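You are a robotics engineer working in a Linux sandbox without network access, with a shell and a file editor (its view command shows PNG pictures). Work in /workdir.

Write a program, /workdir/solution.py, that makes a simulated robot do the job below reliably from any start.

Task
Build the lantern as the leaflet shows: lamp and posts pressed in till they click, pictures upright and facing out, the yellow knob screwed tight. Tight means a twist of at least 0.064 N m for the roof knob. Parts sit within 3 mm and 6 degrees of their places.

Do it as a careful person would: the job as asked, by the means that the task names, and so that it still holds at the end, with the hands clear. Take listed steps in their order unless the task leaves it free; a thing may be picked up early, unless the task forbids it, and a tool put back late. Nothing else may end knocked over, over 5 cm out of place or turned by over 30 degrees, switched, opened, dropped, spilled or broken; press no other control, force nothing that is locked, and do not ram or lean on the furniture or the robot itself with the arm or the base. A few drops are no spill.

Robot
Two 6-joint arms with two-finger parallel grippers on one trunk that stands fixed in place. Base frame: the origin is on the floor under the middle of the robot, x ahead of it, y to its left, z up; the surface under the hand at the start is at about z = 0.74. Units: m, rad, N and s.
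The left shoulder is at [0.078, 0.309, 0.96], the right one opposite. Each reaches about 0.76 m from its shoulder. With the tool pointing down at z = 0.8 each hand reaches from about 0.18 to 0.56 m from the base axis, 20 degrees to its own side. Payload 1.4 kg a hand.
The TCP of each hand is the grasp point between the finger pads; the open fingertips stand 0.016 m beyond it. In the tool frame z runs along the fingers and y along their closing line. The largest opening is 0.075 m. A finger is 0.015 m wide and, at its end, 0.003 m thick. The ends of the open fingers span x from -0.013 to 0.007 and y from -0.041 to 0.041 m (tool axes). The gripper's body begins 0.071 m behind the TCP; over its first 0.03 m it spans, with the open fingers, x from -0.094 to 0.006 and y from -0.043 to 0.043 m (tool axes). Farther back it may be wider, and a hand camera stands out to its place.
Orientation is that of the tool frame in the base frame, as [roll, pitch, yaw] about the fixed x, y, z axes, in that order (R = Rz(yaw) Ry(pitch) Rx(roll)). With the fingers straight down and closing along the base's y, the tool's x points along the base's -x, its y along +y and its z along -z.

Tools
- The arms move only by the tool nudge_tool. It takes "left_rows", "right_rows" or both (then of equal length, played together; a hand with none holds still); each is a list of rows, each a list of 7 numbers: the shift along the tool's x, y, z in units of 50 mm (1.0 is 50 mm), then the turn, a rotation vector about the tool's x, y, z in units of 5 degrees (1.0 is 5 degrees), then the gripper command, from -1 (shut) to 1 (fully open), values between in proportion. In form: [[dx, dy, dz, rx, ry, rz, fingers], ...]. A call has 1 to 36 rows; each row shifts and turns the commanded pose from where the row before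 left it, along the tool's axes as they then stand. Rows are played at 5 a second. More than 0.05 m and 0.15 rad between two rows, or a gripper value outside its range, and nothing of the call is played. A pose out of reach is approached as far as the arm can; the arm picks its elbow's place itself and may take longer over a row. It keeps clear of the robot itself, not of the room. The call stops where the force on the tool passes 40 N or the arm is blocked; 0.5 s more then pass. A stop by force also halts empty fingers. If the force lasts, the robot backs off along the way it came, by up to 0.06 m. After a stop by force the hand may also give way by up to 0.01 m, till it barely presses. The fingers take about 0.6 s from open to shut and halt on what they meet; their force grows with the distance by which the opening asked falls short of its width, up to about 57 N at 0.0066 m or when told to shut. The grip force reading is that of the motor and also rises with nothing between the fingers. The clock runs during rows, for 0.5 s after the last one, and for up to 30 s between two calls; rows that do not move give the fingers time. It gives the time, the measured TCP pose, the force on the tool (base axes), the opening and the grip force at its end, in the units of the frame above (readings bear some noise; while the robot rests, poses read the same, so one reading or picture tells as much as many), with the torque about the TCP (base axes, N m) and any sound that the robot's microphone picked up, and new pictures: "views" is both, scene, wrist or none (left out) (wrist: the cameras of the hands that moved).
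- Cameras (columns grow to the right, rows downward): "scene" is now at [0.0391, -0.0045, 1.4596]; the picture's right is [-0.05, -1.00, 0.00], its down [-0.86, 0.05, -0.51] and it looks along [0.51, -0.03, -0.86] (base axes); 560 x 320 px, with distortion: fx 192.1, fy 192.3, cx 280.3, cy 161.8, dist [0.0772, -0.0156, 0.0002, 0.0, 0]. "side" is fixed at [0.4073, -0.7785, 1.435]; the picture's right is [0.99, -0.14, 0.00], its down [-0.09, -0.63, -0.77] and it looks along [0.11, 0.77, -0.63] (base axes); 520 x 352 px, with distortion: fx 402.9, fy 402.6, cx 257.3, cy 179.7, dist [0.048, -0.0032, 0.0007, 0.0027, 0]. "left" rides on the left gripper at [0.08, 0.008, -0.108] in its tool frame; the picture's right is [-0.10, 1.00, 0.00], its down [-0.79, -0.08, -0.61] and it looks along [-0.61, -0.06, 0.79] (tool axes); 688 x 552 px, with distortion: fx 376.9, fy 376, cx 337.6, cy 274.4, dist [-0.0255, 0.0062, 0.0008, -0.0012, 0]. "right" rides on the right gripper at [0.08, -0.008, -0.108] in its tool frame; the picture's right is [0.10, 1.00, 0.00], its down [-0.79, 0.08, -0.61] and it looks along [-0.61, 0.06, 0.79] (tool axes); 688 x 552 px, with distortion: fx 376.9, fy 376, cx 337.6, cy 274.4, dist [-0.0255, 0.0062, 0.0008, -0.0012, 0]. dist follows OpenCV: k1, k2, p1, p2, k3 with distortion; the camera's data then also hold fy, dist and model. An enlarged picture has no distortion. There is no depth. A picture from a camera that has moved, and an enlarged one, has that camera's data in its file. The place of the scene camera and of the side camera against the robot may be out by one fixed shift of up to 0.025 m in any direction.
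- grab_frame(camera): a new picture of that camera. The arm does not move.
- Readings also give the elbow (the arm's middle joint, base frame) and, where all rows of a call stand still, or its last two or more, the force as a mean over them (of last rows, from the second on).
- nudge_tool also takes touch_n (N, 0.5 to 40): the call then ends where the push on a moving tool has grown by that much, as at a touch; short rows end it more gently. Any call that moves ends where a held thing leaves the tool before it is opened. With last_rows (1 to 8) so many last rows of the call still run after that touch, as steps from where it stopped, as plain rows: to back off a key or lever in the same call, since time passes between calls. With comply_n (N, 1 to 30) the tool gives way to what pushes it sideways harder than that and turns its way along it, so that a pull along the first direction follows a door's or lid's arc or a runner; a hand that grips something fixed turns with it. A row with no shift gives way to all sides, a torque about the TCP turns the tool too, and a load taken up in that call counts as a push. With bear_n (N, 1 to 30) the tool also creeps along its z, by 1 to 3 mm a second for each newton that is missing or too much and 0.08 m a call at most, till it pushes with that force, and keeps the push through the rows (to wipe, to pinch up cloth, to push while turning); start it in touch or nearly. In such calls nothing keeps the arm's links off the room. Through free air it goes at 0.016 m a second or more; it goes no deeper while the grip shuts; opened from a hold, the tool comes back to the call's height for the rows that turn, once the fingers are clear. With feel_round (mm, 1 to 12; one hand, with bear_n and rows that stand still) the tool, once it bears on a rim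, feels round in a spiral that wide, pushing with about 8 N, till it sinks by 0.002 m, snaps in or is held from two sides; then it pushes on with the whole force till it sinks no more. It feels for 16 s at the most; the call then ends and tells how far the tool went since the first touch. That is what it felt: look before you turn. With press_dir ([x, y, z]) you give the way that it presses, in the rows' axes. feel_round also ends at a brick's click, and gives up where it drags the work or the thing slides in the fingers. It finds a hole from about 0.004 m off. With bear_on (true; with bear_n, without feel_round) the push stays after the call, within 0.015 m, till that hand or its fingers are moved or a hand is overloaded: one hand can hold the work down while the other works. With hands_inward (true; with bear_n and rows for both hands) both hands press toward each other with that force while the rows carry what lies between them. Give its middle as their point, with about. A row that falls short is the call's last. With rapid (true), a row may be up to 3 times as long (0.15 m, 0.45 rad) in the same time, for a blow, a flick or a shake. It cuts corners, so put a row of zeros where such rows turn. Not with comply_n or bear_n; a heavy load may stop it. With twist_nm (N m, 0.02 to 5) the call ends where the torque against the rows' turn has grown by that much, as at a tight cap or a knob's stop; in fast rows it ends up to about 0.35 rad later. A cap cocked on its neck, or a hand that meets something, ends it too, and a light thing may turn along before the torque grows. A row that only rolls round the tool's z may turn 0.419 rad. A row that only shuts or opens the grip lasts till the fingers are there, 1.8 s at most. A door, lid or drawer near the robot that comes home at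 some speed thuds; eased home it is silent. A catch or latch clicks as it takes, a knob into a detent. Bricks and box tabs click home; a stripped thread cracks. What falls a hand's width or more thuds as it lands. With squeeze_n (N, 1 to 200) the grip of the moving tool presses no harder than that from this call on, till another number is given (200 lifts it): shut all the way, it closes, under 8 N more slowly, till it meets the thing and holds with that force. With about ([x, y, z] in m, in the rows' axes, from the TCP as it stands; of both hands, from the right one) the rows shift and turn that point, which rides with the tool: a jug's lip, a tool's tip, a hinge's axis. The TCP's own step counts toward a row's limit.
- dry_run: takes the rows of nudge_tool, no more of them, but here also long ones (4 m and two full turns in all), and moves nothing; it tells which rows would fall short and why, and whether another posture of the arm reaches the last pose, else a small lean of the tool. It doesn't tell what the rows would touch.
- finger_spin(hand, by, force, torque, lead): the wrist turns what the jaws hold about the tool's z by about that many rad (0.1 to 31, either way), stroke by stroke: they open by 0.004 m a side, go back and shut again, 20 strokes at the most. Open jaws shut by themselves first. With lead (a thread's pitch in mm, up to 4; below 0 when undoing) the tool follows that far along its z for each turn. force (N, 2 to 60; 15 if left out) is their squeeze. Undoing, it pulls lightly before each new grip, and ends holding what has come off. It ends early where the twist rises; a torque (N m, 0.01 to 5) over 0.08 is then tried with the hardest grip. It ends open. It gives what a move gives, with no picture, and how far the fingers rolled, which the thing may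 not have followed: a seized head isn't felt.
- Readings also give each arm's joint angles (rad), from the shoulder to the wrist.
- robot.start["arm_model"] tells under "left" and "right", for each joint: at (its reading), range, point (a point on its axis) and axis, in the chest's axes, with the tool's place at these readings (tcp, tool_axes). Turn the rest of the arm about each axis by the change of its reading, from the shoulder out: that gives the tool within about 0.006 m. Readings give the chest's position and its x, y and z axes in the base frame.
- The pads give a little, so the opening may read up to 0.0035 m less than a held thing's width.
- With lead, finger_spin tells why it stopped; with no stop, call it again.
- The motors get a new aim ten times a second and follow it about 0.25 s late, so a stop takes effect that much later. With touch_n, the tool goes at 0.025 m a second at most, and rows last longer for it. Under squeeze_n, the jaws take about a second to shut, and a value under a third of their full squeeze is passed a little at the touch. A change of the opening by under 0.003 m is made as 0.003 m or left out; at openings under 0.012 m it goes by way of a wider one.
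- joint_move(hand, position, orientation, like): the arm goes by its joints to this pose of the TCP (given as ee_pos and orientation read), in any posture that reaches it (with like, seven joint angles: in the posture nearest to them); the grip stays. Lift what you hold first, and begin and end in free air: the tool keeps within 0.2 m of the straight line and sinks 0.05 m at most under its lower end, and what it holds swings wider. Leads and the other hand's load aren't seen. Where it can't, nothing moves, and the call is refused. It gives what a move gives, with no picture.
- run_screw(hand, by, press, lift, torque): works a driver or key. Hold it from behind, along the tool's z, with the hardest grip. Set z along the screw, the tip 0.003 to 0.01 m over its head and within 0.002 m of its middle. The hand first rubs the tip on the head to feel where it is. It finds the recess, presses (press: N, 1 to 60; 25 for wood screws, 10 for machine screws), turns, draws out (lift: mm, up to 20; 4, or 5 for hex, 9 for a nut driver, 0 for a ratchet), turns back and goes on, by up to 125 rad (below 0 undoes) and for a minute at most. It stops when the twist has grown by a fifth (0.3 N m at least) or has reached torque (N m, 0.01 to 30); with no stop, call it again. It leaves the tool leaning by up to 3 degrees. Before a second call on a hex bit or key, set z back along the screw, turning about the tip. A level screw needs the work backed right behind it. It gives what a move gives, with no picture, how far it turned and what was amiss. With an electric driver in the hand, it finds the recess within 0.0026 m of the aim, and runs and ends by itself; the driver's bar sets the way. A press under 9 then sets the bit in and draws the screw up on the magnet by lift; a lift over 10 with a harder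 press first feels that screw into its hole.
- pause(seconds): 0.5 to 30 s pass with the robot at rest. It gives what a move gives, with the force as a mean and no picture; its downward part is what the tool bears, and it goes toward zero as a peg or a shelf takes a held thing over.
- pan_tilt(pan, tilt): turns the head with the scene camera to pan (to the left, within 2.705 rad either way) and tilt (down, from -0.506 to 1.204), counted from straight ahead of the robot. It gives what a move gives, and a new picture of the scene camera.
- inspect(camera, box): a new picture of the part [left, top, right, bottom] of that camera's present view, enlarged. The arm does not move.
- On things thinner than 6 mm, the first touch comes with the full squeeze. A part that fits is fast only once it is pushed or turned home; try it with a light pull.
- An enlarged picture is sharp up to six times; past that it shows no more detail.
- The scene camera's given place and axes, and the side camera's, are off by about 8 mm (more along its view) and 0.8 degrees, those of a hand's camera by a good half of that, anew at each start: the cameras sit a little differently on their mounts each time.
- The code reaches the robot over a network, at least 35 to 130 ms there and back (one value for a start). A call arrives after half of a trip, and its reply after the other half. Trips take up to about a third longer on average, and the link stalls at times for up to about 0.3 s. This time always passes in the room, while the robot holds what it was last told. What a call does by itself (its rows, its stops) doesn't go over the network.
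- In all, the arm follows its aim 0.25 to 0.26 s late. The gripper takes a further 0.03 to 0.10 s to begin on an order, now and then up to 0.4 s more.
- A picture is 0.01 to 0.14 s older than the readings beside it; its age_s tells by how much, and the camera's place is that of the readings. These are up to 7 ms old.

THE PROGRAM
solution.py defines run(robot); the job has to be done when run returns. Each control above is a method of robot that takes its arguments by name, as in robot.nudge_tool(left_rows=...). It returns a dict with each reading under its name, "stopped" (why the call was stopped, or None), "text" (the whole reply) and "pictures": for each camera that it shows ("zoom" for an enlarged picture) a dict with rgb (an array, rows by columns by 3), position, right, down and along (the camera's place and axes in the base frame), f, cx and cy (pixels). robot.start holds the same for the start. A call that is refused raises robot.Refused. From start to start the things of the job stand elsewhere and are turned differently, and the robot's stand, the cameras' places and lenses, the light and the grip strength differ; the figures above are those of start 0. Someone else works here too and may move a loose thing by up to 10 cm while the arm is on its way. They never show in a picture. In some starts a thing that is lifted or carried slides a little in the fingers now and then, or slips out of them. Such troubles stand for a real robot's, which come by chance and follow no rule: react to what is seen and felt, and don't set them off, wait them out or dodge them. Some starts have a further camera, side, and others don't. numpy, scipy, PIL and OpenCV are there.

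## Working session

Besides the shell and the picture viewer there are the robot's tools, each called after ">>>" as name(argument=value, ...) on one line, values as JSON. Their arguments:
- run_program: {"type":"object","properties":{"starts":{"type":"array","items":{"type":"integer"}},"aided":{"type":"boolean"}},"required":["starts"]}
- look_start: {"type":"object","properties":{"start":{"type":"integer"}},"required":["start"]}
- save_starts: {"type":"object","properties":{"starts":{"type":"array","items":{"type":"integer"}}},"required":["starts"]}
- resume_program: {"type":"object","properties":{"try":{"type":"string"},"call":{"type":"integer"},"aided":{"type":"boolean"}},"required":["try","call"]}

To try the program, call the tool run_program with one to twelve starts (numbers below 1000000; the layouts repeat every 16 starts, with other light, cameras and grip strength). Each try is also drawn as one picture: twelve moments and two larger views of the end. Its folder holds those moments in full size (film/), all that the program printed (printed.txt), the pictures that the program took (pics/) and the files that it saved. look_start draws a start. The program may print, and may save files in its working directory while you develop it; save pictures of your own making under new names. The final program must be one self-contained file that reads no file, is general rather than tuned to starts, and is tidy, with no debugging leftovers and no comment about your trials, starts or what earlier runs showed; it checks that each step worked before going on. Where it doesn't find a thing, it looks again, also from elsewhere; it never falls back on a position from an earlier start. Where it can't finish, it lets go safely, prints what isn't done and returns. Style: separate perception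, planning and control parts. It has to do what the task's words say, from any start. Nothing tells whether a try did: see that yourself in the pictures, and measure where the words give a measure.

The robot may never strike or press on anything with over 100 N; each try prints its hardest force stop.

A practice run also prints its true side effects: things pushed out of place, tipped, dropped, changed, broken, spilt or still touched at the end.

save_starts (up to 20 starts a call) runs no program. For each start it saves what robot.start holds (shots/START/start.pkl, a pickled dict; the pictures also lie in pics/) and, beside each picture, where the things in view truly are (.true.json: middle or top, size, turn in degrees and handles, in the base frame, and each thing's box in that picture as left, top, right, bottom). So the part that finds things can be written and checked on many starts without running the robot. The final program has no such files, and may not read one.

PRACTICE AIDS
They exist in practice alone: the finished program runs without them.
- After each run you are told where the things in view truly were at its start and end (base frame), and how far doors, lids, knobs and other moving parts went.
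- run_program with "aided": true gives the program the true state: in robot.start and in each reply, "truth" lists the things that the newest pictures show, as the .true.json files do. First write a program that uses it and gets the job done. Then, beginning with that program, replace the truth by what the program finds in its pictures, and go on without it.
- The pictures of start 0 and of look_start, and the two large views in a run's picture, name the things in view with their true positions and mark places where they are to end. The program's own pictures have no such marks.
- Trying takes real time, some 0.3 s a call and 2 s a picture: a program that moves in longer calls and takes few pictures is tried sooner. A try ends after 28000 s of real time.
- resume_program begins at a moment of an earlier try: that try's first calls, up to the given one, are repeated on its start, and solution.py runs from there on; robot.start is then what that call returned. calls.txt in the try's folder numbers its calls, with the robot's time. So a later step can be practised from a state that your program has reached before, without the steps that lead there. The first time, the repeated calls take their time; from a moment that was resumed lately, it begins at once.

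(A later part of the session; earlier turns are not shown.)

```bash
cd /workdir && cat src/c_parts.py src/d_vision.py
```

```text
# ---------------------------------------------------------------- the kit and the hand (mm)

TABLE = 0.74
CORNER = 42
POST_HEIGHT = 92
SKIRT = 8
BOSS = 54.3
QUARTERS = [turn(EZ * k * 90 * DEG) for k in range(4)]


def at(x, y, z):
    return pose(np.array([x, y, z]) * MM)


def lying(height, middle, slope=0):
    return at(0, 0, height) @ turn(EY * (90 + slope) * DEG) @ at(0, 0, -middle)


def moved(corners, shift=(0, 0, 0), mirror=(1, 1, 1)):
    return (np.array(corners) + shift) * mirror


@dataclass(eq=False)
class Kind:
    """What all things of one sort have in common."""
    name: str
    shape: Shape
    bulk: list              # convex bodies to keep clear of
    rests: list             # the ways it lies on the table
    sides: int = 1          # turns about its z that leave it looking the same
    slots: tuple = ()       # where it holds other things
    width: float = 0        # across the grip
    floor: float = 0        # how far down its z the fingers reach
    bite: float = 0         # how far below its axis they reach while it lies
    depth: float = 0        # how far it goes into its seat
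    started: float = 3      # how far in it is once it stands by itself
    tilt: float = 0         # the handiest tilt of the hand, in degrees
    weight: float = 0       # in N, where it is enough to bend the arm
    ends: tuple = ()        # for a grip along its axis: both faces' z, and how far past the axis the fingers reach

    def __post_init__(self):
        self.paints = [self.shape.solids[0].paint]
        self.bulk = Shape([Solid(corners) for corners in self.bulk])
        self.skin = self.bulk.skin(7 * MM)
        feet = self.bulk.corners[self.bulk.corners[:, 2] == self.bulk.corners[:, 2].min()]
        self.feet = feet if self.sides <= 4 else feet.mean(0, keepdims=True)
        self.spins = [turn(EZ * k * 2 * np.pi / self.sides) for k in range(self.sides)]


def post_shape():
    top = POST_HEIGHT
    ribs = [moved(block((1.85, 8), (1.85, 8), (0, top - 3)) + block((3.35, 8), (3.35, 8), (0, top)), mirror=(a, b, 1))
            for a in (-1, 1) for b in (-1, 1)]
    core = block(8.3, 8.3, (0, top - 3)) + block(6.1, 6.1, (0, top))
    peg = block(10, 10, (-10.7, 0)) + block(7.4, 7.4, (-12, 0))
    return Shape([Solid(corners, 'red') for corners in ribs + [core, peg]])


def roof_shape():
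    walls = [moved(wall, mirror=(a, a, 1)) for a in (-1, 1)
             for wall in (block((52, 55.8), 111.6, (0, SKIRT)), block(111.6, (52, 55.8), (0, SKIRT)))]
    teal = [block(131.5, 131.5, (SKIRT, 10.55)), block(26, 26, (38, BOSS))] + walls
    return Shape([Solid(corners, 'teal') for corners in teal] + [Solid(corners) for corners in ROOF_SLOPES]
                 + [Solid(lathe([(4, BOSS), (4, 63.5), (3, 65.3)], 24), 'grey')], spacing=3 * MM)


def rack_shape(plate, bar, height, holes=()):
    return Shape([Solid(block(*plate, (0, 3)), 'grey'), Solid(block(*bar, (3, height)), 'grey')], holes, 4 * MM)


ROOF_SLOPES = [block(a, a, (9, low)) + block(b, b, (9, high))
               for a, low, b, high in ((129, 10.4, 90, 15), (90, 15, 58, 24), (58, 24, 26, 38))]
SHEET = block((0, 3), 420, (0, 1)) + block((148, 151), 420, (264, 265))

BASE = Kind('base', Shape([Solid(block(111.6, 111.6, (-14, 0)), 'brown'),
                           Solid(rounded(block(121.8, 121.8, (-24.2, -13.8)), 2.2), 'brown')],
                          [(0, 0, 0, 12.7)] + [(a * CORNER, b * CORNER, 0, 10.7) for a in (-1, 1) for b in (-1, 1)],
                          4 * MM),
            [block(112, 112, (-26, 0)) + block(122, 122, (-26, -14))], [at(0, 0, 26)], 4, weight=4.5)
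LAMP = Kind('lamp', Shape([Solid(lathe([(18.2, 0), (19, 0.8), (19, 17.2), (18.2, 18)]), 'pale'),
                           Solid(block(12, 12, (-7.8, 0)) + block(9.6, 9.6, (-9, 0)), 'black'),
                           Solid(lathe([(7.5, 18), (8, 26), (5.5, 35), (1, 43)], 12))]),
            [lathe([(19, 0), (19, 18)], 12), block(12, 12, (-9, 42))], [lying(18.2, 9)], 4,
            width=38, floor=3.5, bite=8, depth=9, ends=(0, 18, -10.5))
POST = Kind('post', post_shape(), [block(16, 16, (0, POST_HEIGHT)), block(10, 10, (-12, 0))], [lying(8, 40)], 4,
            width=16, floor=68, bite=4, depth=12, tilt=-20)
PANEL = Kind('panel', Shape([Solid(block(75, 3, (3, 90)) + block(69, 3, (0, 3)), 'pale')]), [block(75, 3, (0, 90))],
             [at(0, 45, 1.5) @ turn(EX * 90 * DEG)], 2, width=3, floor=60, depth=POST_HEIGHT, tilt=-10)
ROOF = Kind('roof', roof_shape(), ROOF_SLOPES + [block(132, 132, (SKIRT, 11)), block(112, 112, (0, SKIRT)),
                                                 block(26, 26, (38, BOSS)), block(8, 8, (BOSS, 65))], [np.eye(4)], 4,
            width=26, floor=41, depth=SKIRT, tilt=-20, weight=1.5)
KNOB = Kind('knob', Shape([Solid(lathe([(13, 0), (13, 13.9), (5.5, 18.6)]), 'yellow'),
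                           Solid(lathe([(5, 18.6), (8.4, 22.6), (8.4, 26.6), (1, 35.5)]), 'yellow')],
                          roughness=0.4 * MM, crease=33 * DEG),
            [lathe([(13, 0), (13, 13), (8, 26), (1, 34)], 12)], [lying(12.3, 12), np.eye(4)], 12,
            width=25.4, floor=3, bite=7.5, depth=11, started=1.7, ends=(0, 34, 6))
POST_RACK = Kind('post rack', rack_shape((42, 208), (28, 184), 18), [block(42, 208, (0, 18))], [np.eye(4)], 2,
                 [at(0, y, 18) for y in (-75, -25, 25, 75)])
PANEL_RACK = Kind('panel rack', rack_shape((90, 228), (76, 204), 17), [block(90, 228, (0, 18))], [np.eye(4)], 2,
                  [at(x, y, 4) @ QUARTERS[1] for x in (-30, 30) for y in (-55, 55)])
STAND = Kind('stand', rack_shape((40, 56), (26, 26), 13, [(0, 0, 13, 13.2)]),
             [block(40, 56, (0, 6)), block(26, 26, (0, 13))], [np.eye(4)], 2, [at(0, 0, 13)])
LEAFLET = Kind('leaflet', Shape([Solid(SHEET, 'pale')], spacing=10 * MM), [SHEET + block((0, 195), 420, (0, 1))],
               [at(-75, 0, 0)])


def laden(kind, riders, yaw):
    """A thing with others (kind and pose) riding on it, turned by about yaw, as one thing to look for."""
    parts = [Solid(apply(T, rider.bulk.solids[0].corners) / MM, rider.paints[0]) for rider, T in riders]
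    shape = Shape(parts + kind.shape.solids, spacing=4 * MM)
    whole = Kind(kind.name, shape, [shape.corners / MM], [turn(EZ * (yaw - np.pi / kind.sides)) @ kind.rests[0]],
                 kind.sides)
    whole.paints = {solid.paint for solid in shape.solids} - {'grey', None}
    return whole


# Sections of a finger: z, x of its sloping edge, y of its inner and outer face.
FINGER_SECTIONS = [(14.1, -4.3, -0.1, 2.8), (2.1, -17.5, 0.3, 4.8), (-12.9, -29.7, 0.9, 7.5),
                   (-23.9, -38.5, 1.4, 12.1), (-33.9, -46.7, 1.7, 16.2), (-41.9, -57.7, 2.1, 19.6),
                   (-50, -94, 2, 24), (-64, -94, 2, 26)]
FINGER_END = np.array([(6.5, 0, 15), (-4.5, 0, 15)]) * MM
PAD = np.array([-2, 0, 4]) * MM
PALM = Shape([Solid(block((-94, 10), 100, (-85, -57))), Solid(moved(lathe([(34, -200), (34, -85)], 10), (-44, 0, 0)))])
CAMERA_MOUNT = Shape([Solid(moved(block(28, 44, 28), (86, 0, -116))), Solid(block((-14, 80), 30, (-142, -124)))])
LINKS = [Shape([Solid(lathe([(radius, -radius), (radius, length + radius)], 10))])
         for radius, length in ((50, 264), (45, 252), (40, 84))]


@lru_cache(None)
def fingers(opening):
    """Both fingers at an opening given in mm."""
    solids = []
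    for side in (-1, 1):
        rings = [[(x, side * (opening / 2 + y), z) for x in (back, 6.6) for y in (inner, outer)]
                 for z, back, inner, outer in FINGER_SECTIONS]
        solids += [Solid(a + b, 'dark' if b[0][2] > -45 else None) for a, b in zip(rings, rings[1:])]
    for solid in solids:
        solid.edges = [e for e in solid.edges if e[0][2] != e[1][2] or e[0][2] > 14 * MM]
    return Shape(solids, spacing=1.5 * MM)


@lru_cache(None)
def hand_skin(opening):
    return np.vstack([fingers(opening).skin(9 * MM), PALM.skin(16 * MM), CAMERA_MOUNT.skin(14 * MM)])


# ---------------------------------------------------------------- perception: pictures

WOOD = np.array([190, 153, 100])


def ramp(v, zero, one):
    return np.clip((v - zero) / (one - zero), 0, 1)


def likeness(rgb, paint):
    """How much each colour looks like the paint, from 0 to 1."""
    r, g, b = (rgb[..., k] + 1.5 for k in range(3))
    if paint == 'red':
        plain = ramp(g / r - 0.6 * np.clip((b - g) / r + 0.1, 0, 0.4), 0.48, 0.36)
        shiny = ramp(g / r, 0.78, 0.68) * ramp((g - b) / np.maximum(r - b, 1), 0.28, 0.15)
        return np.maximum(plain, 0.3 * shiny) * ramp(r, 10, 22) * ramp(b / r, 1.1, 0.9)
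    if paint in ('brown', 'hole'):
        plain = ramp(g / r, 0.74, 0.66) * ramp(b / g, 0.35, 0.5)
        shiny = ramp(g / r, 0.94, 0.88) * ramp(b / g, 0.62, 0.7) * ramp(r, 205, 175)
        return np.maximum(plain, 0.3 * shiny) * ramp(g / r, 0.38, 0.48) * ramp(b / g, 1.05, 0.92)
    if paint == 'yellow':
        return ramp(b / g, 0.52, 0.38) * ramp(g / r, 0.55, 0.66) * ramp(g / r, 1.1, 0.98)
    if paint == 'teal':
        return ramp(r / g, 0.8, 0.55) * ramp(b / g, 0.55, 0.7) * ramp(b / g, 1.3, 1.15)
    if paint == 'wood':
        return ramp(b / r, 0.68, 0.62) * ramp(b / r, 0.3, 0.38) * ramp(g / r, 0.6, 0.68) * ramp(r, 60, 90)
    if paint == 'pale':
        return ramp(b / r, 0.64, 0.76) * ramp(r, 70, 100)
    if paint == 'grey':
        return ramp(b / r, 0.72, 0.88) * ramp(b / r, 1.45, 1.3) * ramp(r, 30, 50)
    if paint == 'dark':
        return ramp(r, 115, 85) * ramp(b / r, 0.48, 0.6) * ramp(g / r, 0.66, 0.74) * ramp(g / r, 1.7, 1.4)
    return ramp(np.maximum(r, g), 150, 50)


def white_balance(rgb):
    """Gains that give the table's wood in a picture its usual colour."""
    wood = rgb[(rgb[..., 0] > 120) & (rgb[..., 2] < 0.7 * rgb[..., 0]) & (rgb[..., 1] > 0.68 * rgb[..., 0])]
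    return WOOD / np.median(wood, axis=0)


class View:
    """A picture without distortion, and its camera's pose as read."""

    def __init__(self, camera, picture):
        self.camera = camera
        rgb = np.asarray(picture['rgb'], np.uint8)
        self.f, self.centre = picture['f'], np.array([picture['cx'], picture['cy']]) - 0.5
        self.size = np.array(rgb.shape[1::-1])
        if 'dist' in picture:
            lens, ideal = ([[self.f, 0, self.centre[0]], [0, fy, self.centre[1]], [0, 0, 1]]
                           for fy in (picture['fy'], self.f))
            maps = cv2.initUndistortRectifyMap(np.array(lens), np.array(picture['dist'], float), None,
                                               np.array(ideal), rgb.shape[1::-1], cv2.CV_32FC1)
            rgb = cv2.remap(rgb, *maps, cv2.INTER_CUBIC, borderMode=cv2.BORDER_REPLICATE)
        self.rgb = rgb
        axes = np.array([picture['right'], picture['down'], picture['along']]).T
        self.pose = pose(picture['position'], Rotation.from_matrix(axes).as_matrix())
        self.blurs = {}

    def blurred(self, sigma):
        key = round(np.log2(sigma) * 2) / 2
        if key not in self.blurs:
            self.blurs[key] = cv2.GaussianBlur(self.rgb.astype(np.float32), (0, 0), 2 ** key)
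        return self.blurs[key]

    def project(self, points):
        points = np.asarray(points)
        return self.f * points[..., :2] / np.maximum(points[..., 2:], 1e-3) + self.centre

    def rays(self, pixels):
        flat = (np.asarray(pixels, float) - self.centre) / self.f
        return np.concatenate([flat, np.ones_like(flat[..., :1])], -1)

    def holds(self, pixels, margin=3):
        return ((pixels > margin) & (pixels < self.size - 1 - margin)).all(-1)

    def colours(self, pixels, sigma=0.7):
        at = np.asarray(pixels, np.float32).reshape(len(pixels), -1, 2)
        values = cv2.remap(self.blurred(sigma), at[..., 0], at[..., 1], cv2.INTER_LINEAR,
                           borderMode=cv2.BORDER_REPLICATE)
        return values.reshape(np.shape(pixels)[:-1] + (3,))


# ---------------------------------------------------------------- perception: fitting shapes to edges

class EdgeMatch:
    """A shape's visible edge samples, each paired with an edge in the picture."""

    def __init__(self, view, shape, T, reach, covers=(), fine=False):
        index, outline = shape.visible_edges(T)
        points = apply(T, shape.points[index])
        keep = view.holds(view.project(points)) & (points[:, 2] > 0.02) & (outline | fine)
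        for other, place, grow in covers:
            keep[keep] = ~other.hides(place, points[keep], grow)
        index, outline, points = index[keep], outline[keep], points[keep]
        self.view, self.local, self.outline = view, shape.points[index], outline
        self.paints = shape.paints[index]
        self.weight = np.zeros(len(index))
        self.normal = self.found = np.zeros((len(index), 2))
        if len(index):
            pixels = view.project(points)
            along = unit(view.project(points + 1e-4 * shape.tangents[index] @ T[:3, :3].T) - pixels)
            outward = (shape.first + shape.second)[index]
            outward = np.where((self.paints == 'hole')[:, None], shape.second[index], outward)
            outward = view.project(points + 1e-4 * outward @ T[:3, :3].T) - pixels
            normal = along[:, ::-1] * (1, -1)
            self.normal = normal * np.where((normal * outward).sum(1) < 0, -1, 1)[:, None]
            self.found = pixels + self.normal * (self.search(pixels, along, reach, fine)[:, None] if reach else 0)

    def search(self, pixels, along, reach, fine):
        """Offset of the likeliest colour step along each normal; sets the weights."""
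        step = max(1.0, reach / 12)
        half = int(np.ceil(reach / step)) + 3
        offsets = np.arange(-half, half + 1) * step
        line = pixels[:, None] + offsets[None, :, None] * self.normal[:, None]
        colour = sum(self.view.colours(line + s * step * along[:, None], 0.7 * step) for s in (-1.5, 0, 1.5)) / 3
        slope = np.linalg.norm(colour[:, 2:] - colour[:, :-2], axis=2)
        before, here, after = slope[:, 1:-3], slope[:, 2:-2], slope[:, 3:-1]
        inner, outer = colour[:, 1:-5], colour[:, 5:-1]
        score = np.zeros_like(here)
        for paint in set(self.paints):
            rows = self.paints == paint
            a, b = likeness(inner[rows], paint), likeness(outer[rows], paint)
            if paint == 'hole':
                score[rows] = (0.3 + 0.7 * a) * ramp(outer[rows][..., 0] / (inner[rows][..., 0] + 1), 0.85, 0.6)
            elif paint == 'black':
                darker = ramp(inner[rows][..., 0] / (outer[rows][..., 0] + 1), 0.92, 0.75)
                score[rows] = ramp(a, 0, 0.3) * darker * self.outline[rows, None]
            else:
                alike = 0.3 if fine or paint == 'pale' else 0.0
                score[rows] = np.where(self.outline[rows, None], a * (1 - (1 - alike) * b), 0.6 * np.sqrt(a * b))
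        score *= ramp(here, 2.5, 12) * here / (here + 8) * ((here >= before) & (here > after))
        best = (score * np.exp(-0.7 * (offsets[3:-3] / reach) ** 2)).argmax(1)
        pick = np.arange(len(best)), best
        self.weight = np.where(score[pick] > 0.06, score[pick], 0) * np.where(self.paints == 'hole', 3, 1)
        bend = np.minimum(before[pick] - 2 * here[pick] + after[pick], -1e-6)
        return offsets[3:-3][best] + step * np.clip(0.5 * (before[pick] - after[pick]) / bend, -0.5, 0.5)

    def errors(self, T):
        """Distances in pixels from the found edges, and their slopes for a twist of the shape."""
        points = apply(T, self.local)
        error = ((self.view.project(points) - self.found) * self.normal).sum(1)
        depth = points[:, 2:]
        g = np.c_[self.normal, -(self.normal * points[:, :2] / depth).sum(1)] * self.view.f / depth @ T[:3, :3]
        return error, np.c_[g, np.cross(self.local, g)]


class Fit:
    """Pose of a shape in a camera's frame, refined from a guess with the given covariance."""

    def __init__(self, view, shape, guess, covariance, reach, covers=(), start=None):
        prior = np.linalg.inv(covariance)
        T = guess if start is None else start
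        grain = max(1.0, shape.roughness * view.f / apply(T, shape.middle)[2])
        reaches = [max(reach / grain, 3.0)]
        while reaches[-1] > 3.0:
            reaches.append(max(3.0, reaches[-1] * 0.6))
        for radius in np.array(reaches + [2.0]) * grain:
            match = EdgeMatch(view, shape, T, radius, covers, fine=radius < 5 * grain)
            for scale in np.array([1.0, 0.7, 0.45, 0.3]) * radius:
                error, J = match.errors(T)
                weight = match.weight / (1 + (error / scale) ** 2) ** 2 / max(grain, radius / 3) ** 2
                pull = J.T @ (weight * error) + prior @ twist(inv(guess) @ T)
                T = T @ untwist(-np.linalg.solve((J.T * weight) @ J + prior, pull))
        error, J = match.errors(T)
        # Blur and rounded edges shift a whole outline in or out, so that much is left open.
        swell = weight * match.outline
        slack = 1 / (swell.sum() + 1 / (0.3 + 0.06 * MM * view.f / T[2, 3]) ** 2)
        self.information = (J.T * weight) @ J - np.outer(J.T @ swell, J.T @ swell) * slack
        self.slope = J.T @ (weight * error) - J.T @ swell * (swell @ error) * slack
        self.pose, self.match = T, match
        self.agree = (match.weight > 0) & (abs(error) < 1.2 * grain)
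        self.count = int(self.agree.sum())
        rim = match.outline & ~shape.hides(T, 2 * apply(T, match.local), -0.1 * MM)
        self.share = self.agree[rim].sum() / max(1, rim.sum())
        self.merit = self.share * (match.outline.sum() / max(1, shape.visible_edges(T)[1].sum())) ** 0.4


def in_line(shape, T, other, place, slack):
    """Whether two shapes can overlap as the camera sees them."""
    a, b = apply(T, shape.middle), apply(place, other.middle)
    if norm(b) < 1.2 * other.radius:
        return True
    return norm(unit(a) - unit(b)) < 1.2 * ((shape.radius + slack) / norm(a) + other.radius / norm(b))


def slide(view, shape, guesses, reach, covers=()):
    """The best of the guesses after sliding each across the picture by up to reach pixels."""
    size = shape.radius / guesses[0][2, 3] * view.f
    step = float(np.clip(min(reach / 14, size / 12), 1, 8))
    colour = cv2.resize(view.rgb.astype(np.float32), None, fx=1 / step, fy=1 / step, interpolation=cv2.INTER_AREA)
    n = int(np.ceil(reach / step))
    maps = {}
    for paint in set(shape.paints):
        value = likeness(colour, paint)
        if paint == 'hole':
            value = 2.5 * np.clip(colour[..., 0], 20, 70) / 50
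        maps[paint] = np.pad(cv2.GaussianBlur(value.astype(np.float32), (0, 0), 0.8), n + 3, 'edge')
    dy, dx = np.mgrid[-n:n + 1, -n:n + 1]
    best = (-1.0, guesses[0])
    whole = shape.visible_edges(guesses[0])[1].sum()
    for T in guesses:
        match = EdgeMatch(view, shape, T, 0, covers)
        pixels = (match.found + 0.5) / step - 0.5
        score = np.zeros(dx.shape, np.float32)
        for sign in (1, -1):
            for (x, y), paint in zip((pixels - sign * 1.5 * match.normal + 3).round().astype(int), match.paints):
                score += sign * maps[paint][y:y + 2 * n + 1, x:x + 2 * n + 1]
        score *= np.exp(-0.25 * (dx * dx + dy * dy) / n ** 2) / (len(pixels) + 0.5 * whole)
        k = np.unravel_index(score.argmax(), score.shape)
        if score[k] > best[0]:
            depth = apply(T, shape.middle)[2]
            best = (float(score[k]), pose(np.array([dx[k], dy[k], 0]) * step * depth / view.f) @ T)
    return best
```

```bash
cd /workdir && cat src/e_world.py src/f_eyes.py
```

```text
# ---------------------------------------------------------------- perception: where everything is

UNKNOWNS = 186
SPOTS = np.array([[(x / 100, y / 100, TABLE) for y in range(-75, 76)] for x in range(12, 81)])


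class Frame:
    """A pose, and how a small twist of it depends on the unknowns."""

    def __init__(self, T, J=None):
        self.T, self.J = T, np.zeros((6, UNKNOWNS)) if J is None else J

    def __matmul__(self, other):
        other = other if isinstance(other, Frame) else Frame(other)
        return Frame(self.T @ other.T, adjoint(inv(other.T)) @ self.J + other.J)

    def inverse(self):
        return Frame(inv(self.T), -adjoint(self.T) @ self.J)


class Belief:
    """One Kalman filter over the poses of all things and the errors of the arms and cameras."""

    def __init__(self):
        self.P = np.zeros((UNKNOWNS, UNKNOWNS))
        self.owners = []

    def enrol(self, owner, sigma):
        first = self.owners[-1].index.stop if self.owners else 0
        owner.index = slice(first, first + len(sigma))
        self.owners.append(owner)
        self.loosen(owner.index, np.diag(sigma))

    def loosen(self, index, root):
        self.P[index, index] += root @ root.T

    def rewrite(self, index, J):
        """Makes some unknowns a linear function of all."""
        self.P[index] = J @ self.P
        self.P[:, index] = self.P @ J.T

    def covariance(self, frame):
        return frame.J @ self.P @ frame.J.T

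    def surprise(self, H, residual, noise):
        return float(residual @ np.linalg.solve(H @ self.P @ H.T + noise, residual))

    def update(self, H, residual, noise):
        gain = np.linalg.solve(H @ self.P @ H.T + noise, H @ self.P).T
        keep = np.eye(UNKNOWNS) - gain @ H
        self.P = keep @ self.P @ keep.T + gain @ noise @ gain.T
        for owner in self.owners:
            owner.correct(gain[owner.index] @ residual)

    def pin(self, frame, target, sigma):
        """Takes in that a frame is known to stand at the target."""
        self.update(frame.J, twist(inv(frame.T) @ target), np.diag(sigma ** 2))


class Body:
    """Something rigid that stands in the room or rides on a parent."""

    def __init__(self, belief, local, sigma, parent=None, kind=None):
        self.belief, self.local, self.parent, self.kind = belief, local, parent, kind
        self.known = self.clicked = self.fitted = False
        belief.enrol(self, sigma)

    def correct(self, step):
        self.local = self.local @ untwist(step)

    @property
    def T(self):
        return self.local if self.parent is None else self.parent.T @ self.local

    @property
    def middle(self):
        return apply(self.T, self.kind.shape.middle)

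    def frame(self, seen_from=None):
        frame = Frame(self.local, np.eye(UNKNOWNS)[self.index])
        frame = frame if self.parent is None else self.parent.frame() @ frame
        return frame if seen_from is None else seen_from.frame().inverse() @ frame

    def put(self, frame, parent=None):
        self.local, self.parent = frame.T, parent
        self.belief.rewrite(self.index, frame.J)

    def attach(self, parent):
        self.put(self.frame(parent), parent)

    def loosen(self, sigma, axes):
        """Allows that it has moved by about sigma along and about the given axes."""
        self.belief.loosen(self.index, adjoint(inv(self.T) @ axes) * sigma)

    def rides_on(self, other):
        return self.parent is other or isinstance(self.parent, Body) and self.parent.rides_on(other)

    def rest(self):
        """Takes in that it lies on the table in the nearest of its ways."""
        T = self.T
        way = min(self.kind.rests, key=lambda way: abs(tilt_of(way) - tilt_of(T)))
        on_side = tilt_of(way) > 0.2
        heading = T[:3, 2] if on_side else T[:3, 0]
        level = turn(EZ * angle_about(EZ, way[:3, 2 if on_side else 0], heading))
        pivot = apply(inv(way), way[2, 3] * EZ)
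        grip = pose(pivot, rot(cross(EZ, T[:3, :3].T @ (level @ way)[:3, 2])).T @ T[:3, :3].T @ level[:3, :3])
        target = pose([*apply(T, pivot)[:2], TABLE + way[2, 3]], level)
        sigma = spread((500, 500, 0.5), (90, 2, 90)) if on_side else spread((500, 500, 0.2), (0.15, 0.15, 90))
        self.belief.pin(self.frame() @ grip, target, sigma)


class Hand:
    """Where a hand truly is, given its motors' angles: zero errors, sag, play, a wandering rest and bend by load."""

    OFFSET = np.array([20, 25, 25, 45, 35, 45]) * 1e-3
    SAG = np.array([0, 30, 40, 80, 80, 50]) * 1e-3
    PLAY = np.array([2.5, 1, 1, 3, 4, 4]) * 1e-3
    WANDER = np.array([1, 1, 1.5, 3, 3, 3]) * 1e-3
    FLEX = np.array([3, 8, 8, 10, 8, 5]) * 1e-3

    def __init__(self, belief, side, chain):
        self.belief, self.side, self.chain = belief, side, chain
        self.foot = Body(belief, pose(chain.foot), spread(6, 1.2))
        self.errors = np.zeros((5, 6))
        belief.enrol(self, np.r_[self.OFFSET, self.SAG, self.PLAY, self.WANDER, np.zeros(6)])
        self.q, self.way, self.width, self.strain = chain.at, np.zeros(6), 0.075, 0
        self.T = self.forward(self.q)

    def correct(self, step):
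        self.errors += step.reshape(5, 6)
        self.T = self.forward(self.q)

    def causes(self, q):
        T, points, axes = self.chain.links(q)
        levers = cross(axes.T, (apply(T, (-0.044, 0, -0.1)) - points).T)[2]
        return np.array([np.ones(6), levers, self.way, np.ones(6), np.ones(6)])

    def bend(self, q):
        return (self.causes(q) * self.errors).sum(0)

    def stance(self):
        return self.foot.T @ pose(-self.chain.foot)

    def forward(self, q):
        return self.stance() @ self.chain.forward(q + self.bend(q))

    def inverse(self, T):
        """Motor angles that truly put the tool at T, or None."""
        q = self.chain.inverse(inv(self.stance()) @ T)
        return None if q is None else q - self.bend(q - self.errors[0])

    def jacobian(self, point):
        """How a point of the tool truly moves, and how the tool turns, with each joint."""
        q = self.q + self.bend(self.q)
        return np.kron(np.eye(2), self.foot.T[:3, :3]) @ self.chain.jacobian(q, apply(self.chain.forward(q), point))

    def frame(self):
        causes = self.causes(self.q)
        q = self.q + self.bend(self.q)
        T = self.chain.forward(q)
        slopes = np.kron(np.eye(2), T[:3, :3].T) @ self.chain.jacobian(q)
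        J = np.zeros((6, UNKNOWNS))
        J[:, self.index] = np.tile(slopes, 5) * causes.ravel()
        return self.foot.frame() @ Frame(pose(-self.chain.foot) @ T, J)

    def fade(self, row, keep, sigma):
        """Keeps only a share of one row of errors; the rest is unknown anew."""
        index = slice(self.index.start + 6 * row, self.index.start + 6 * row + 6)
        self.errors[row] *= keep
        self.belief.rewrite(index, (np.eye(UNKNOWNS)[index].T * keep).T)
        self.belief.loosen(index, np.diag(sigma * np.sqrt(1 - keep ** 2)))

    def bear(self, strain):
        """Allows for the arm's bend: strain runs from 0 when it is free and empty to 1 when it presses."""
        if strain != self.strain or strain == 1:
            self.fade(4, 0.7 * (strain == self.strain), self.FLEX * strain)
        self.strain = strain

    def arrive(self, q, way, width):
        travel = abs(q - self.q).max()
        change = (travel / 0.4 + 0.01) * (travel > 0.0015) + 0.15 * abs(way - self.way) ** 2
        self.fade(3, np.exp(-change), self.WANDER)
        self.q, self.way, self.width = q, way, width
        self.T = self.forward(q)

    def limbs(self, q):
        """Poses of the tool and of the arm's three long links."""
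        T, points, axes = self.chain.links(q + self.errors[0] + self.errors[3])
        along = unit(np.diff(points[1:5], axis=0))
        links = [pose(p, np.array([cross(axes[1], z), axes[1], z]).T) for p, z in zip(points[1:4], along)]
        return self.forward(q), [self.stance() @ link for link in links]

    def pieces(self, q):
        T, links = self.limbs(q)
        return [(fingers(round(self.width / MM)), T), (PALM, T), (CAMERA_MOUNT, T)] + list(zip(LINKS, links))


class World:
    """The hands, the cameras and the things of the job."""

    def __init__(self, start):
        self.belief = Belief()
        chest = pose(start['chest position'], np.array(start['chest axes']).T)
        self.hands = {side: Hand(self.belief, side, Chain(start['arm_model'][side], chest))
                      for side in ('left', 'right')}
        self.cameras = {}
        self.elbow_room = np.zeros(SPOTS.shape[:2])
        self.things, self.mishaps = [], []
        self.leaflet, self.base, self.roof, self.post_rack, self.panel_rack, self.stand, self.lamp, self.knob = map(
            self.add, (LEAFLET, BASE, ROOF, POST_RACK, PANEL_RACK, STAND, LAMP, KNOB))
        self.posts, self.panels = self.fill(self.post_rack, POST), self.fill(self.panel_rack, PANEL)

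    def add(self, kind):
        self.things.append(Body(self.belief, np.eye(4), np.zeros(6), kind=kind))
        return self.things[-1]

    def fill(self, rack, kind):
        parts = [self.add(kind) for _ in rack.kind.slots]
        for part, slot in zip(parts, rack.kind.slots):
            part.put(Frame(slot), rack)
            part.loosen(spread((0.5, 0.5, 0.3), 1), part.T)
            part.known = True
        return parts

    def known(self):
        return [thing for thing in self.things if thing.known and getattr(thing.parent, 'known', True)]

    def held_by(self, hand):
        return next((thing for thing in self.things if thing.parent is hand), None)

    def with_riders(self, carrier):
        return [thing for thing in self.known() if thing is carrier or thing.rides_on(carrier)]

    def release(self, part):
        """Notes that a part is out of the hand; returns it, or the base if that hung from it."""
        lowest = self.base if self.base.parent is part else part
        lowest.attach(None)
        if lowest is not part:
            part.attach(lowest)
        return lowest


# ---------------------------------------------------------------- perception: finding and measuring things

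class Sighting:
    """A fit as a measurement of a thing's frame in a camera, for the Kalman filter."""

    def __init__(self, fit, shape):
        self.fit = fit
        middle = apply(fit.pose, shape.middle)
        ray = pose(middle, rot(unit(cross(EZ, middle)) * np.arccos(unit(middle)[2])))
        far = norm(middle) / MM
        floor = adjoint(inv(fit.pose) @ ray) * spread(0.05 + np.array([3e-4, 3e-4, 1.2e-3]) * far, 0.12)
        values, vectors = np.linalg.eigh(fit.information)
        firm = values > 1e-9 * values.max()
        self.rows = (vectors * np.sqrt(abs(values))).T[firm]
        self.rest = -(vectors.T @ fit.slope)[firm] / np.sqrt(values[firm])
        self.noise = np.eye(firm.sum()) + self.rows @ floor @ floor.T @ self.rows.T

    def terms(self, frame):
        return self.rows @ frame.J, self.rest - self.rows @ twist(inv(self.fit.pose) @ frame.T), self.noise


class Eyes:
    """Takes pictures and brings what they show into the world's belief."""

    def __init__(self, robot, world):
        self.robot, self.world, self.belief = robot, world, world.belief
        self.lenses = {}
        self.table = None

    def picture(self, camera):
        self.lenses[camera] = View(camera, self.robot.grab_frame(camera=camera)['pictures'][camera])
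        return self.lenses[camera]

    def close_up(self, camera, points, margin):
        """An enlarged picture of these points, or None if they are out of sight."""
        lens = self.lenses[camera]
        local = apply(inv(self.world.cameras[camera].T), points)
        local = np.vstack([local - (margin, margin, 0), local + (margin, margin, 0)])
        pixels = lens.project(local)
        if local[:, 2].min() < 0.01 or not lens.holds(pixels).any():
            return None
        low, high = np.clip(pixels.min(0), 0, lens.size), np.clip(pixels.max(0), 0, lens.size)
        finest = max(1 / 6, lens.f / local[:, 2].mean() / 7000)
        size = lens.size * np.clip(((high - low) / lens.size).max(), finest, 1)
        corner = np.clip((low + high - size) / 2, 0, lens.size - size)
        if size[0] > 0.85 * lens.size[0]:
            return self.picture(camera)
        box = np.r_[corner, corner + size].astype(int).tolist()
        return View(camera, self.robot.inspect(camera=camera, box=box)['pictures']['zoom'])

    def look(self, camera, things, margin=8 * MM):
        """Measures these things in one enlarged picture; tells for each whether it was seen."""
        corners = np.vstack([apply(thing.T, thing.kind.bulk.corners) for thing in things])
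        view = self.close_up(camera, corners, margin)
        return [view and self.measure(view, thing) for thing in things]

    def covers(self, view, thing):
        """What may hide a thing: shapes, their poses in the camera and a margin."""
        back = inv(self.world.cameras[view.camera].T)
        covers = [(other.kind.shape, back @ other.T, 0.5 * MM) for other in self.world.known() if other is not thing]
        for side, hand in self.world.hands.items():
            own = side == view.camera
            covers += [(shape, back @ T, (1.2 if own else 4) * MM)
                       for shape, T in hand.pieces(hand.q)[:2 if own else None]]
        return covers

    def fit(self, view, shape, guess, covariance, covers):
        """The best fit near a guess, searching as far as its covariance allows."""
        middle = apply(guess, shape.middle)
        scale = view.f / max(middle[2], 0.05)
        lever = adjoint(pose(-middle) @ guess)[:2]
        doubt = 3 * np.sqrt(np.linalg.eigvalsh(lever @ covariance @ lever.T).max())
        swing = 2 * shape.radius * np.sqrt(min(covariance[3, 3], covariance[4, 4]) + 1e-4)
        loose = covariance + np.diag(spread(1, 1) ** 2)
        covers = [cover for cover in covers if in_line(shape, guess, *cover[:2], doubt + swing)]
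        starts = [guess]
        if doubt > 3 * MM:
            starts.insert(0, slide(view, shape, [guess], min(doubt * scale, 220), covers)[1])
        reach = np.clip((min(doubt, 3 * MM) + min(swing, 3 * MM)) * scale, 4, 28)
        refine = partial(Fit, view, shape, guess, loose, covers=covers)
        fits = [refine(reach, start=start) for start in starts]
        fits += [refine(min(reach, 9), start=fit.pose) for fit in fits if fit.share < 0.9]
        best = max(fits, key=lambda fit: fit.count)
        depths = [refine(4.5, start=pose(unit(best.pose[:3, 3]) * step * MM) @ best.pose) for step in (-2.5, 2.5)]
        return max(depths + [best], key=lambda fit: fit.count + 3 * (fit is best))

    def take(self, sighting, frame, gate=45):
        """Puts a sighting of frame() into the belief unless it contradicts it."""
        H, residual, noise = sighting.terms(frame())
        if self.belief.surprise(H, residual, noise) > gate:
            return False
        for blur in (400, 20):
            if residual @ np.linalg.solve(noise, residual) > 10 * blur:
                self.belief.update(H, residual, noise * blur)
                H, residual, noise = sighting.terms(frame())
        self.belief.update(H, residual, noise)
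        return True

    def measure(self, view, thing, share=0.55):
        """Refines a thing's place from a picture; False if it is not there, None if that can't be told."""
        camera, shape = self.world.cameras[view.camera], thing.kind.shape
        seen = thing.frame(camera)
        corners = apply(seen.T, shape.corners)
        if corners[:, 2].min() < 0.01 or view.holds(view.project(corners)).mean() < 0.3:
            return None
        fit = self.fit(view, shape, seen.T, self.belief.covariance(seen), self.covers(view, thing))
        if fit.share < share or fit.count < 25:
            return None if fit.match.outline.sum() < 0.5 * shape.visible_edges(seen.T)[1].sum() else False
        sighting = Sighting(fit, shape)
        if self.take(sighting, lambda: thing.frame(camera)):
            return True
        if fit.share < 0.8:
            return False
        thing.loosen(spread(2, 2), pose(thing.middle))
        return self.take(sighting, lambda: thing.frame(camera))

    def mount_head(self):
        """Turns the head to the table and finds the table's outline; returns the picture."""
        view = self.lenses['scene'] = View('scene', self.robot.pan_tilt(pan=0.0, tilt=1.0)['pictures']['scene'])
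        if 'scene' not in self.world.cameras:
            self.world.cameras['scene'] = Body(self.belief, view.pose, spread(16, 0.8))
        wood = cv2.morphologyEx(self.wooden(view).astype(np.uint8), cv2.MORPH_OPEN, np.ones((5, 5)))
        labels = cv2.connectedComponents(wood)[1]
        largest = np.bincount(labels.ravel(), wood.ravel()).argmax()
        self.table = ConvexHull(SPOTS[labels == largest][:, :2]).equations
        return view

    def inset(self, spots):
        """How far within the table's edge these spots are."""
        return -(spots[..., :2] @ self.table[:, :2].T + self.table[:, 2]).max(-1)

    def wooden(self, view):
        """Which of the spots show bare wood to the head camera."""
        pixels = view.project(apply(inv(self.world.cameras['scene'].T), SPOTS))
        return view.holds(pixels) & (likeness(view.colours(pixels), 'wood') > 0.4)

    def mount_wrist(self, side):
        """Finds how a camera sits on its hand from the outline of the open fingers."""
        hand, view = self.world.hands[side], self.picture(side)
        if side not in self.world.cameras:
            self.world.cameras[side] = Body(self.belief, inv(hand.chain.forward(hand.q)) @ view.pose,
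                                            spread(4.5, 0.4), hand)
        camera, shape = self.world.cameras[side], fingers(round(hand.width / MM))
        seen = camera.frame(hand).inverse()
        fit = self.fit(view, shape, seen.T, self.belief.covariance(seen), [(PALM, seen.T, 6 * MM)])
        return fit.share > 0.7 and self.take(Sighting(fit, shape), lambda: camera.frame(hand).inverse())

    def patches(self, view, kind, covers):
        """Spots on the table that show a kind's paint and belong to nothing else."""
        cell = 3 * MM
        x, y = np.mgrid[0.15:0.85:cell, -0.66:0.66:cell]
        spots = np.dstack([x, y, np.full(x.shape, TABLE + apply(kind.rests[0], kind.shape.middle)[2])])
        local = apply(inv(self.world.cameras[view.camera].T), spots)
        pixels = view.project(local)
        paint = np.max([likeness(view.colours(pixels), paint) for paint in kind.paints], axis=0) * view.holds(pixels)
        painted = paint > 0.3
        for shape, T, grow in covers:
            painted[painted] = ~shape.hides(T, 1.5 * local[painted], grow + 2 * MM)
        narrow, wide = (cv2.GaussianBlur((paint * painted).astype(np.float32), (0, 0), size * kind.shape.radius / cell)
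                        for size in (0.35, 0.9))
        score = (narrow - wide) * (self.inset(spots) > 0.015)
        found = []
        while len(found) < 6 and score.max() > 0.03:
            peak = np.unravel_index(score.argmax(), score.shape)
            found.append(spots[peak])
            score[np.hypot(x - x[peak], y - y[peak]) < 1.2 * kind.shape.radius] = 0
        return found

    def guesses(self, view, kind, spot, step):
        """Poses in the camera of a thing that rests at a spot, for each of its ways and turns."""
        back = inv(self.world.cameras[view.camera].T)
        return [back @ pose([*spot[:2], TABLE]) @ turn(EZ * yaw * DEG) @ way for way in kind.rests
                for yaw in np.arange(0, 360 / (1 if tilt_of(way) > 0.2 else kind.sides), step)
                if kind is not LEAFLET or np.cos(yaw * DEG) > 0.5]

    def find(self, view, thing):
        """Searches a picture for a thing that rests anywhere on the table."""
        riders = [(other.kind, inv(thing.T) @ other.T) for other in self.world.things
                  if other.known and other.rides_on(thing)]
        kind, thing.known = laden(thing.kind, riders, yaw_of(thing.T)) if riders else thing.kind, False
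        camera, shape = self.world.cameras[view.camera], kind.shape
        covers = self.covers(view, thing)
        rough, fits = [], []
        for spot in self.patches(view, kind, covers):
            guesses = self.guesses(view, kind, spot, 10 if shape.radius > 0.06 else 30)
            reach = (0.5 * shape.radius + 5 * MM) * view.f / guesses[0][2, 3]
            rough.append(slide(view, shape, guesses, reach, covers))
        for _, T in sorted(rough, key=lambda item: -item[0])[:3]:
            spot = apply(camera.T @ T, shape.middle)
            close = self.close_up(view.camera, apply(camera.T @ T, shape.corners), 15 * MM + 0.15 * shape.radius)
            if close is not None:
                fits.append(self.best_rest(close, kind, spot, covers))
                if fits[-1].merit > 0.7:
                    break
        fit = max(fits, key=lambda fit: fit.merit, default=None)
        if fit is None or fit.merit < 0.58:
            return False
        before = thing.T
        thing.put(camera.frame() @ fit.pose)
        thing.loosen(spread(30, 15), pose(thing.middle))
        self.take(Sighting(fit, shape), lambda: thing.frame(camera))
        thing.rest()
        if tilt_of(thing.T) < 0.2:
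            turned = yaw_of(thing.T) - yaw_of(before)
            thing.put(thing.frame() @ turn(EZ * (wrap(turned, 2 * np.pi / kind.sides) - turned)))
        thing.known = True
        return True

    def best_rest(self, view, kind, spot, covers):
        """The best fit among all the ways a thing can rest at a spot."""
        camera, shape = self.world.cameras[view.camera], kind.shape
        guesses = self.guesses(view, kind, spot, 6 if shape.radius > 0.06 else 15)
        scale = view.f / guesses[0][2, 3]
        covers = [cover for cover in covers if in_line(shape, guesses[0], *cover[:2], 0.03)]
        slid = sorted((slide(view, shape, [guess], (10 * MM + 0.15 * shape.radius) * scale, covers)
                       for guess in guesses), key=lambda item: -item[0])
        fits = []
        for (_, T), roll in product(slid[:4], (0, 30, 60) if kind is LAMP else (0,)):
            T = T @ turn(EZ * roll * DEG)
            seen = camera.frame().inverse() @ (camera.T @ T)
            level = adjoint(inv(camera.T @ T) @ pose(spot)) * spread((4, 4, 2), (2, 2, 8))
            covariance = self.belief.covariance(seen) + level @ level.T + np.diag(spread(0, (0, 0, 10)) ** 2)
            fit = Fit(view, shape, T, covariance, np.clip(0.12 * shape.radius * scale, 5, 14), covers)
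            fits.append(Fit(view, shape, T, covariance, 5, covers, fit.pose))
        return max(fits, key=lambda fit: fit.merit)

    def find_pictures(self, panels):
        """Turns each panel's frame so that its y points out of the face that bears the picture."""
        view = self.close_up('scene', [panel.middle for panel in panels], 70 * MM)
        face = np.array([(x, 0, z) for x in range(-26, 27, 2) for z in range(24, 80, 2)]) * MM
        for panel in panels:
            seen = panel.frame(self.world.cameras['scene']).T
            colours = view.colours(view.project(apply(seen, face)))
            printed = np.mean(abs(colours / np.median(colours + 1, axis=0) - 1).max(1) > 0.2) > 0.1
            if printed != (inv(seen)[1, 3] > 0):
                panel.put(panel.frame(panel.parent) @ QUARTERS[2], panel.parent)

    def in_sight(self, camera, T, points, margin):
        """Which points a camera at T has in its picture, and which of them no thing hides."""
        local, lens = apply(inv(T), points), self.lenses[camera]
        inside = lens.holds(lens.project(local), 10)
        if camera != 'scene':
            inside &= local[:, 1] < -0.15 * local[:, 2]
        clear = inside.copy()
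        for thing in self.world.known():
            clear[clear] = ~thing.kind.bulk.hides(inv(T) @ thing.T, local[clear], margin)
        return inside, clear

    def map_table(self, view):
        """Notes for each spot how far it is from the table's edge and from anything foreign."""
        inside, clear = self.in_sight('scene', self.world.cameras['scene'].T, SPOTS.reshape(-1, 3), 12 * MM)
        table = (inside & (self.wooden(view).ravel() | ~clear)).reshape(SPOTS.shape[:2]).astype(np.uint8)
        self.world.elbow_room = cv2.distanceTransform(cv2.medianBlur(table, 3), cv2.DIST_L2, 5) * 0.01
```

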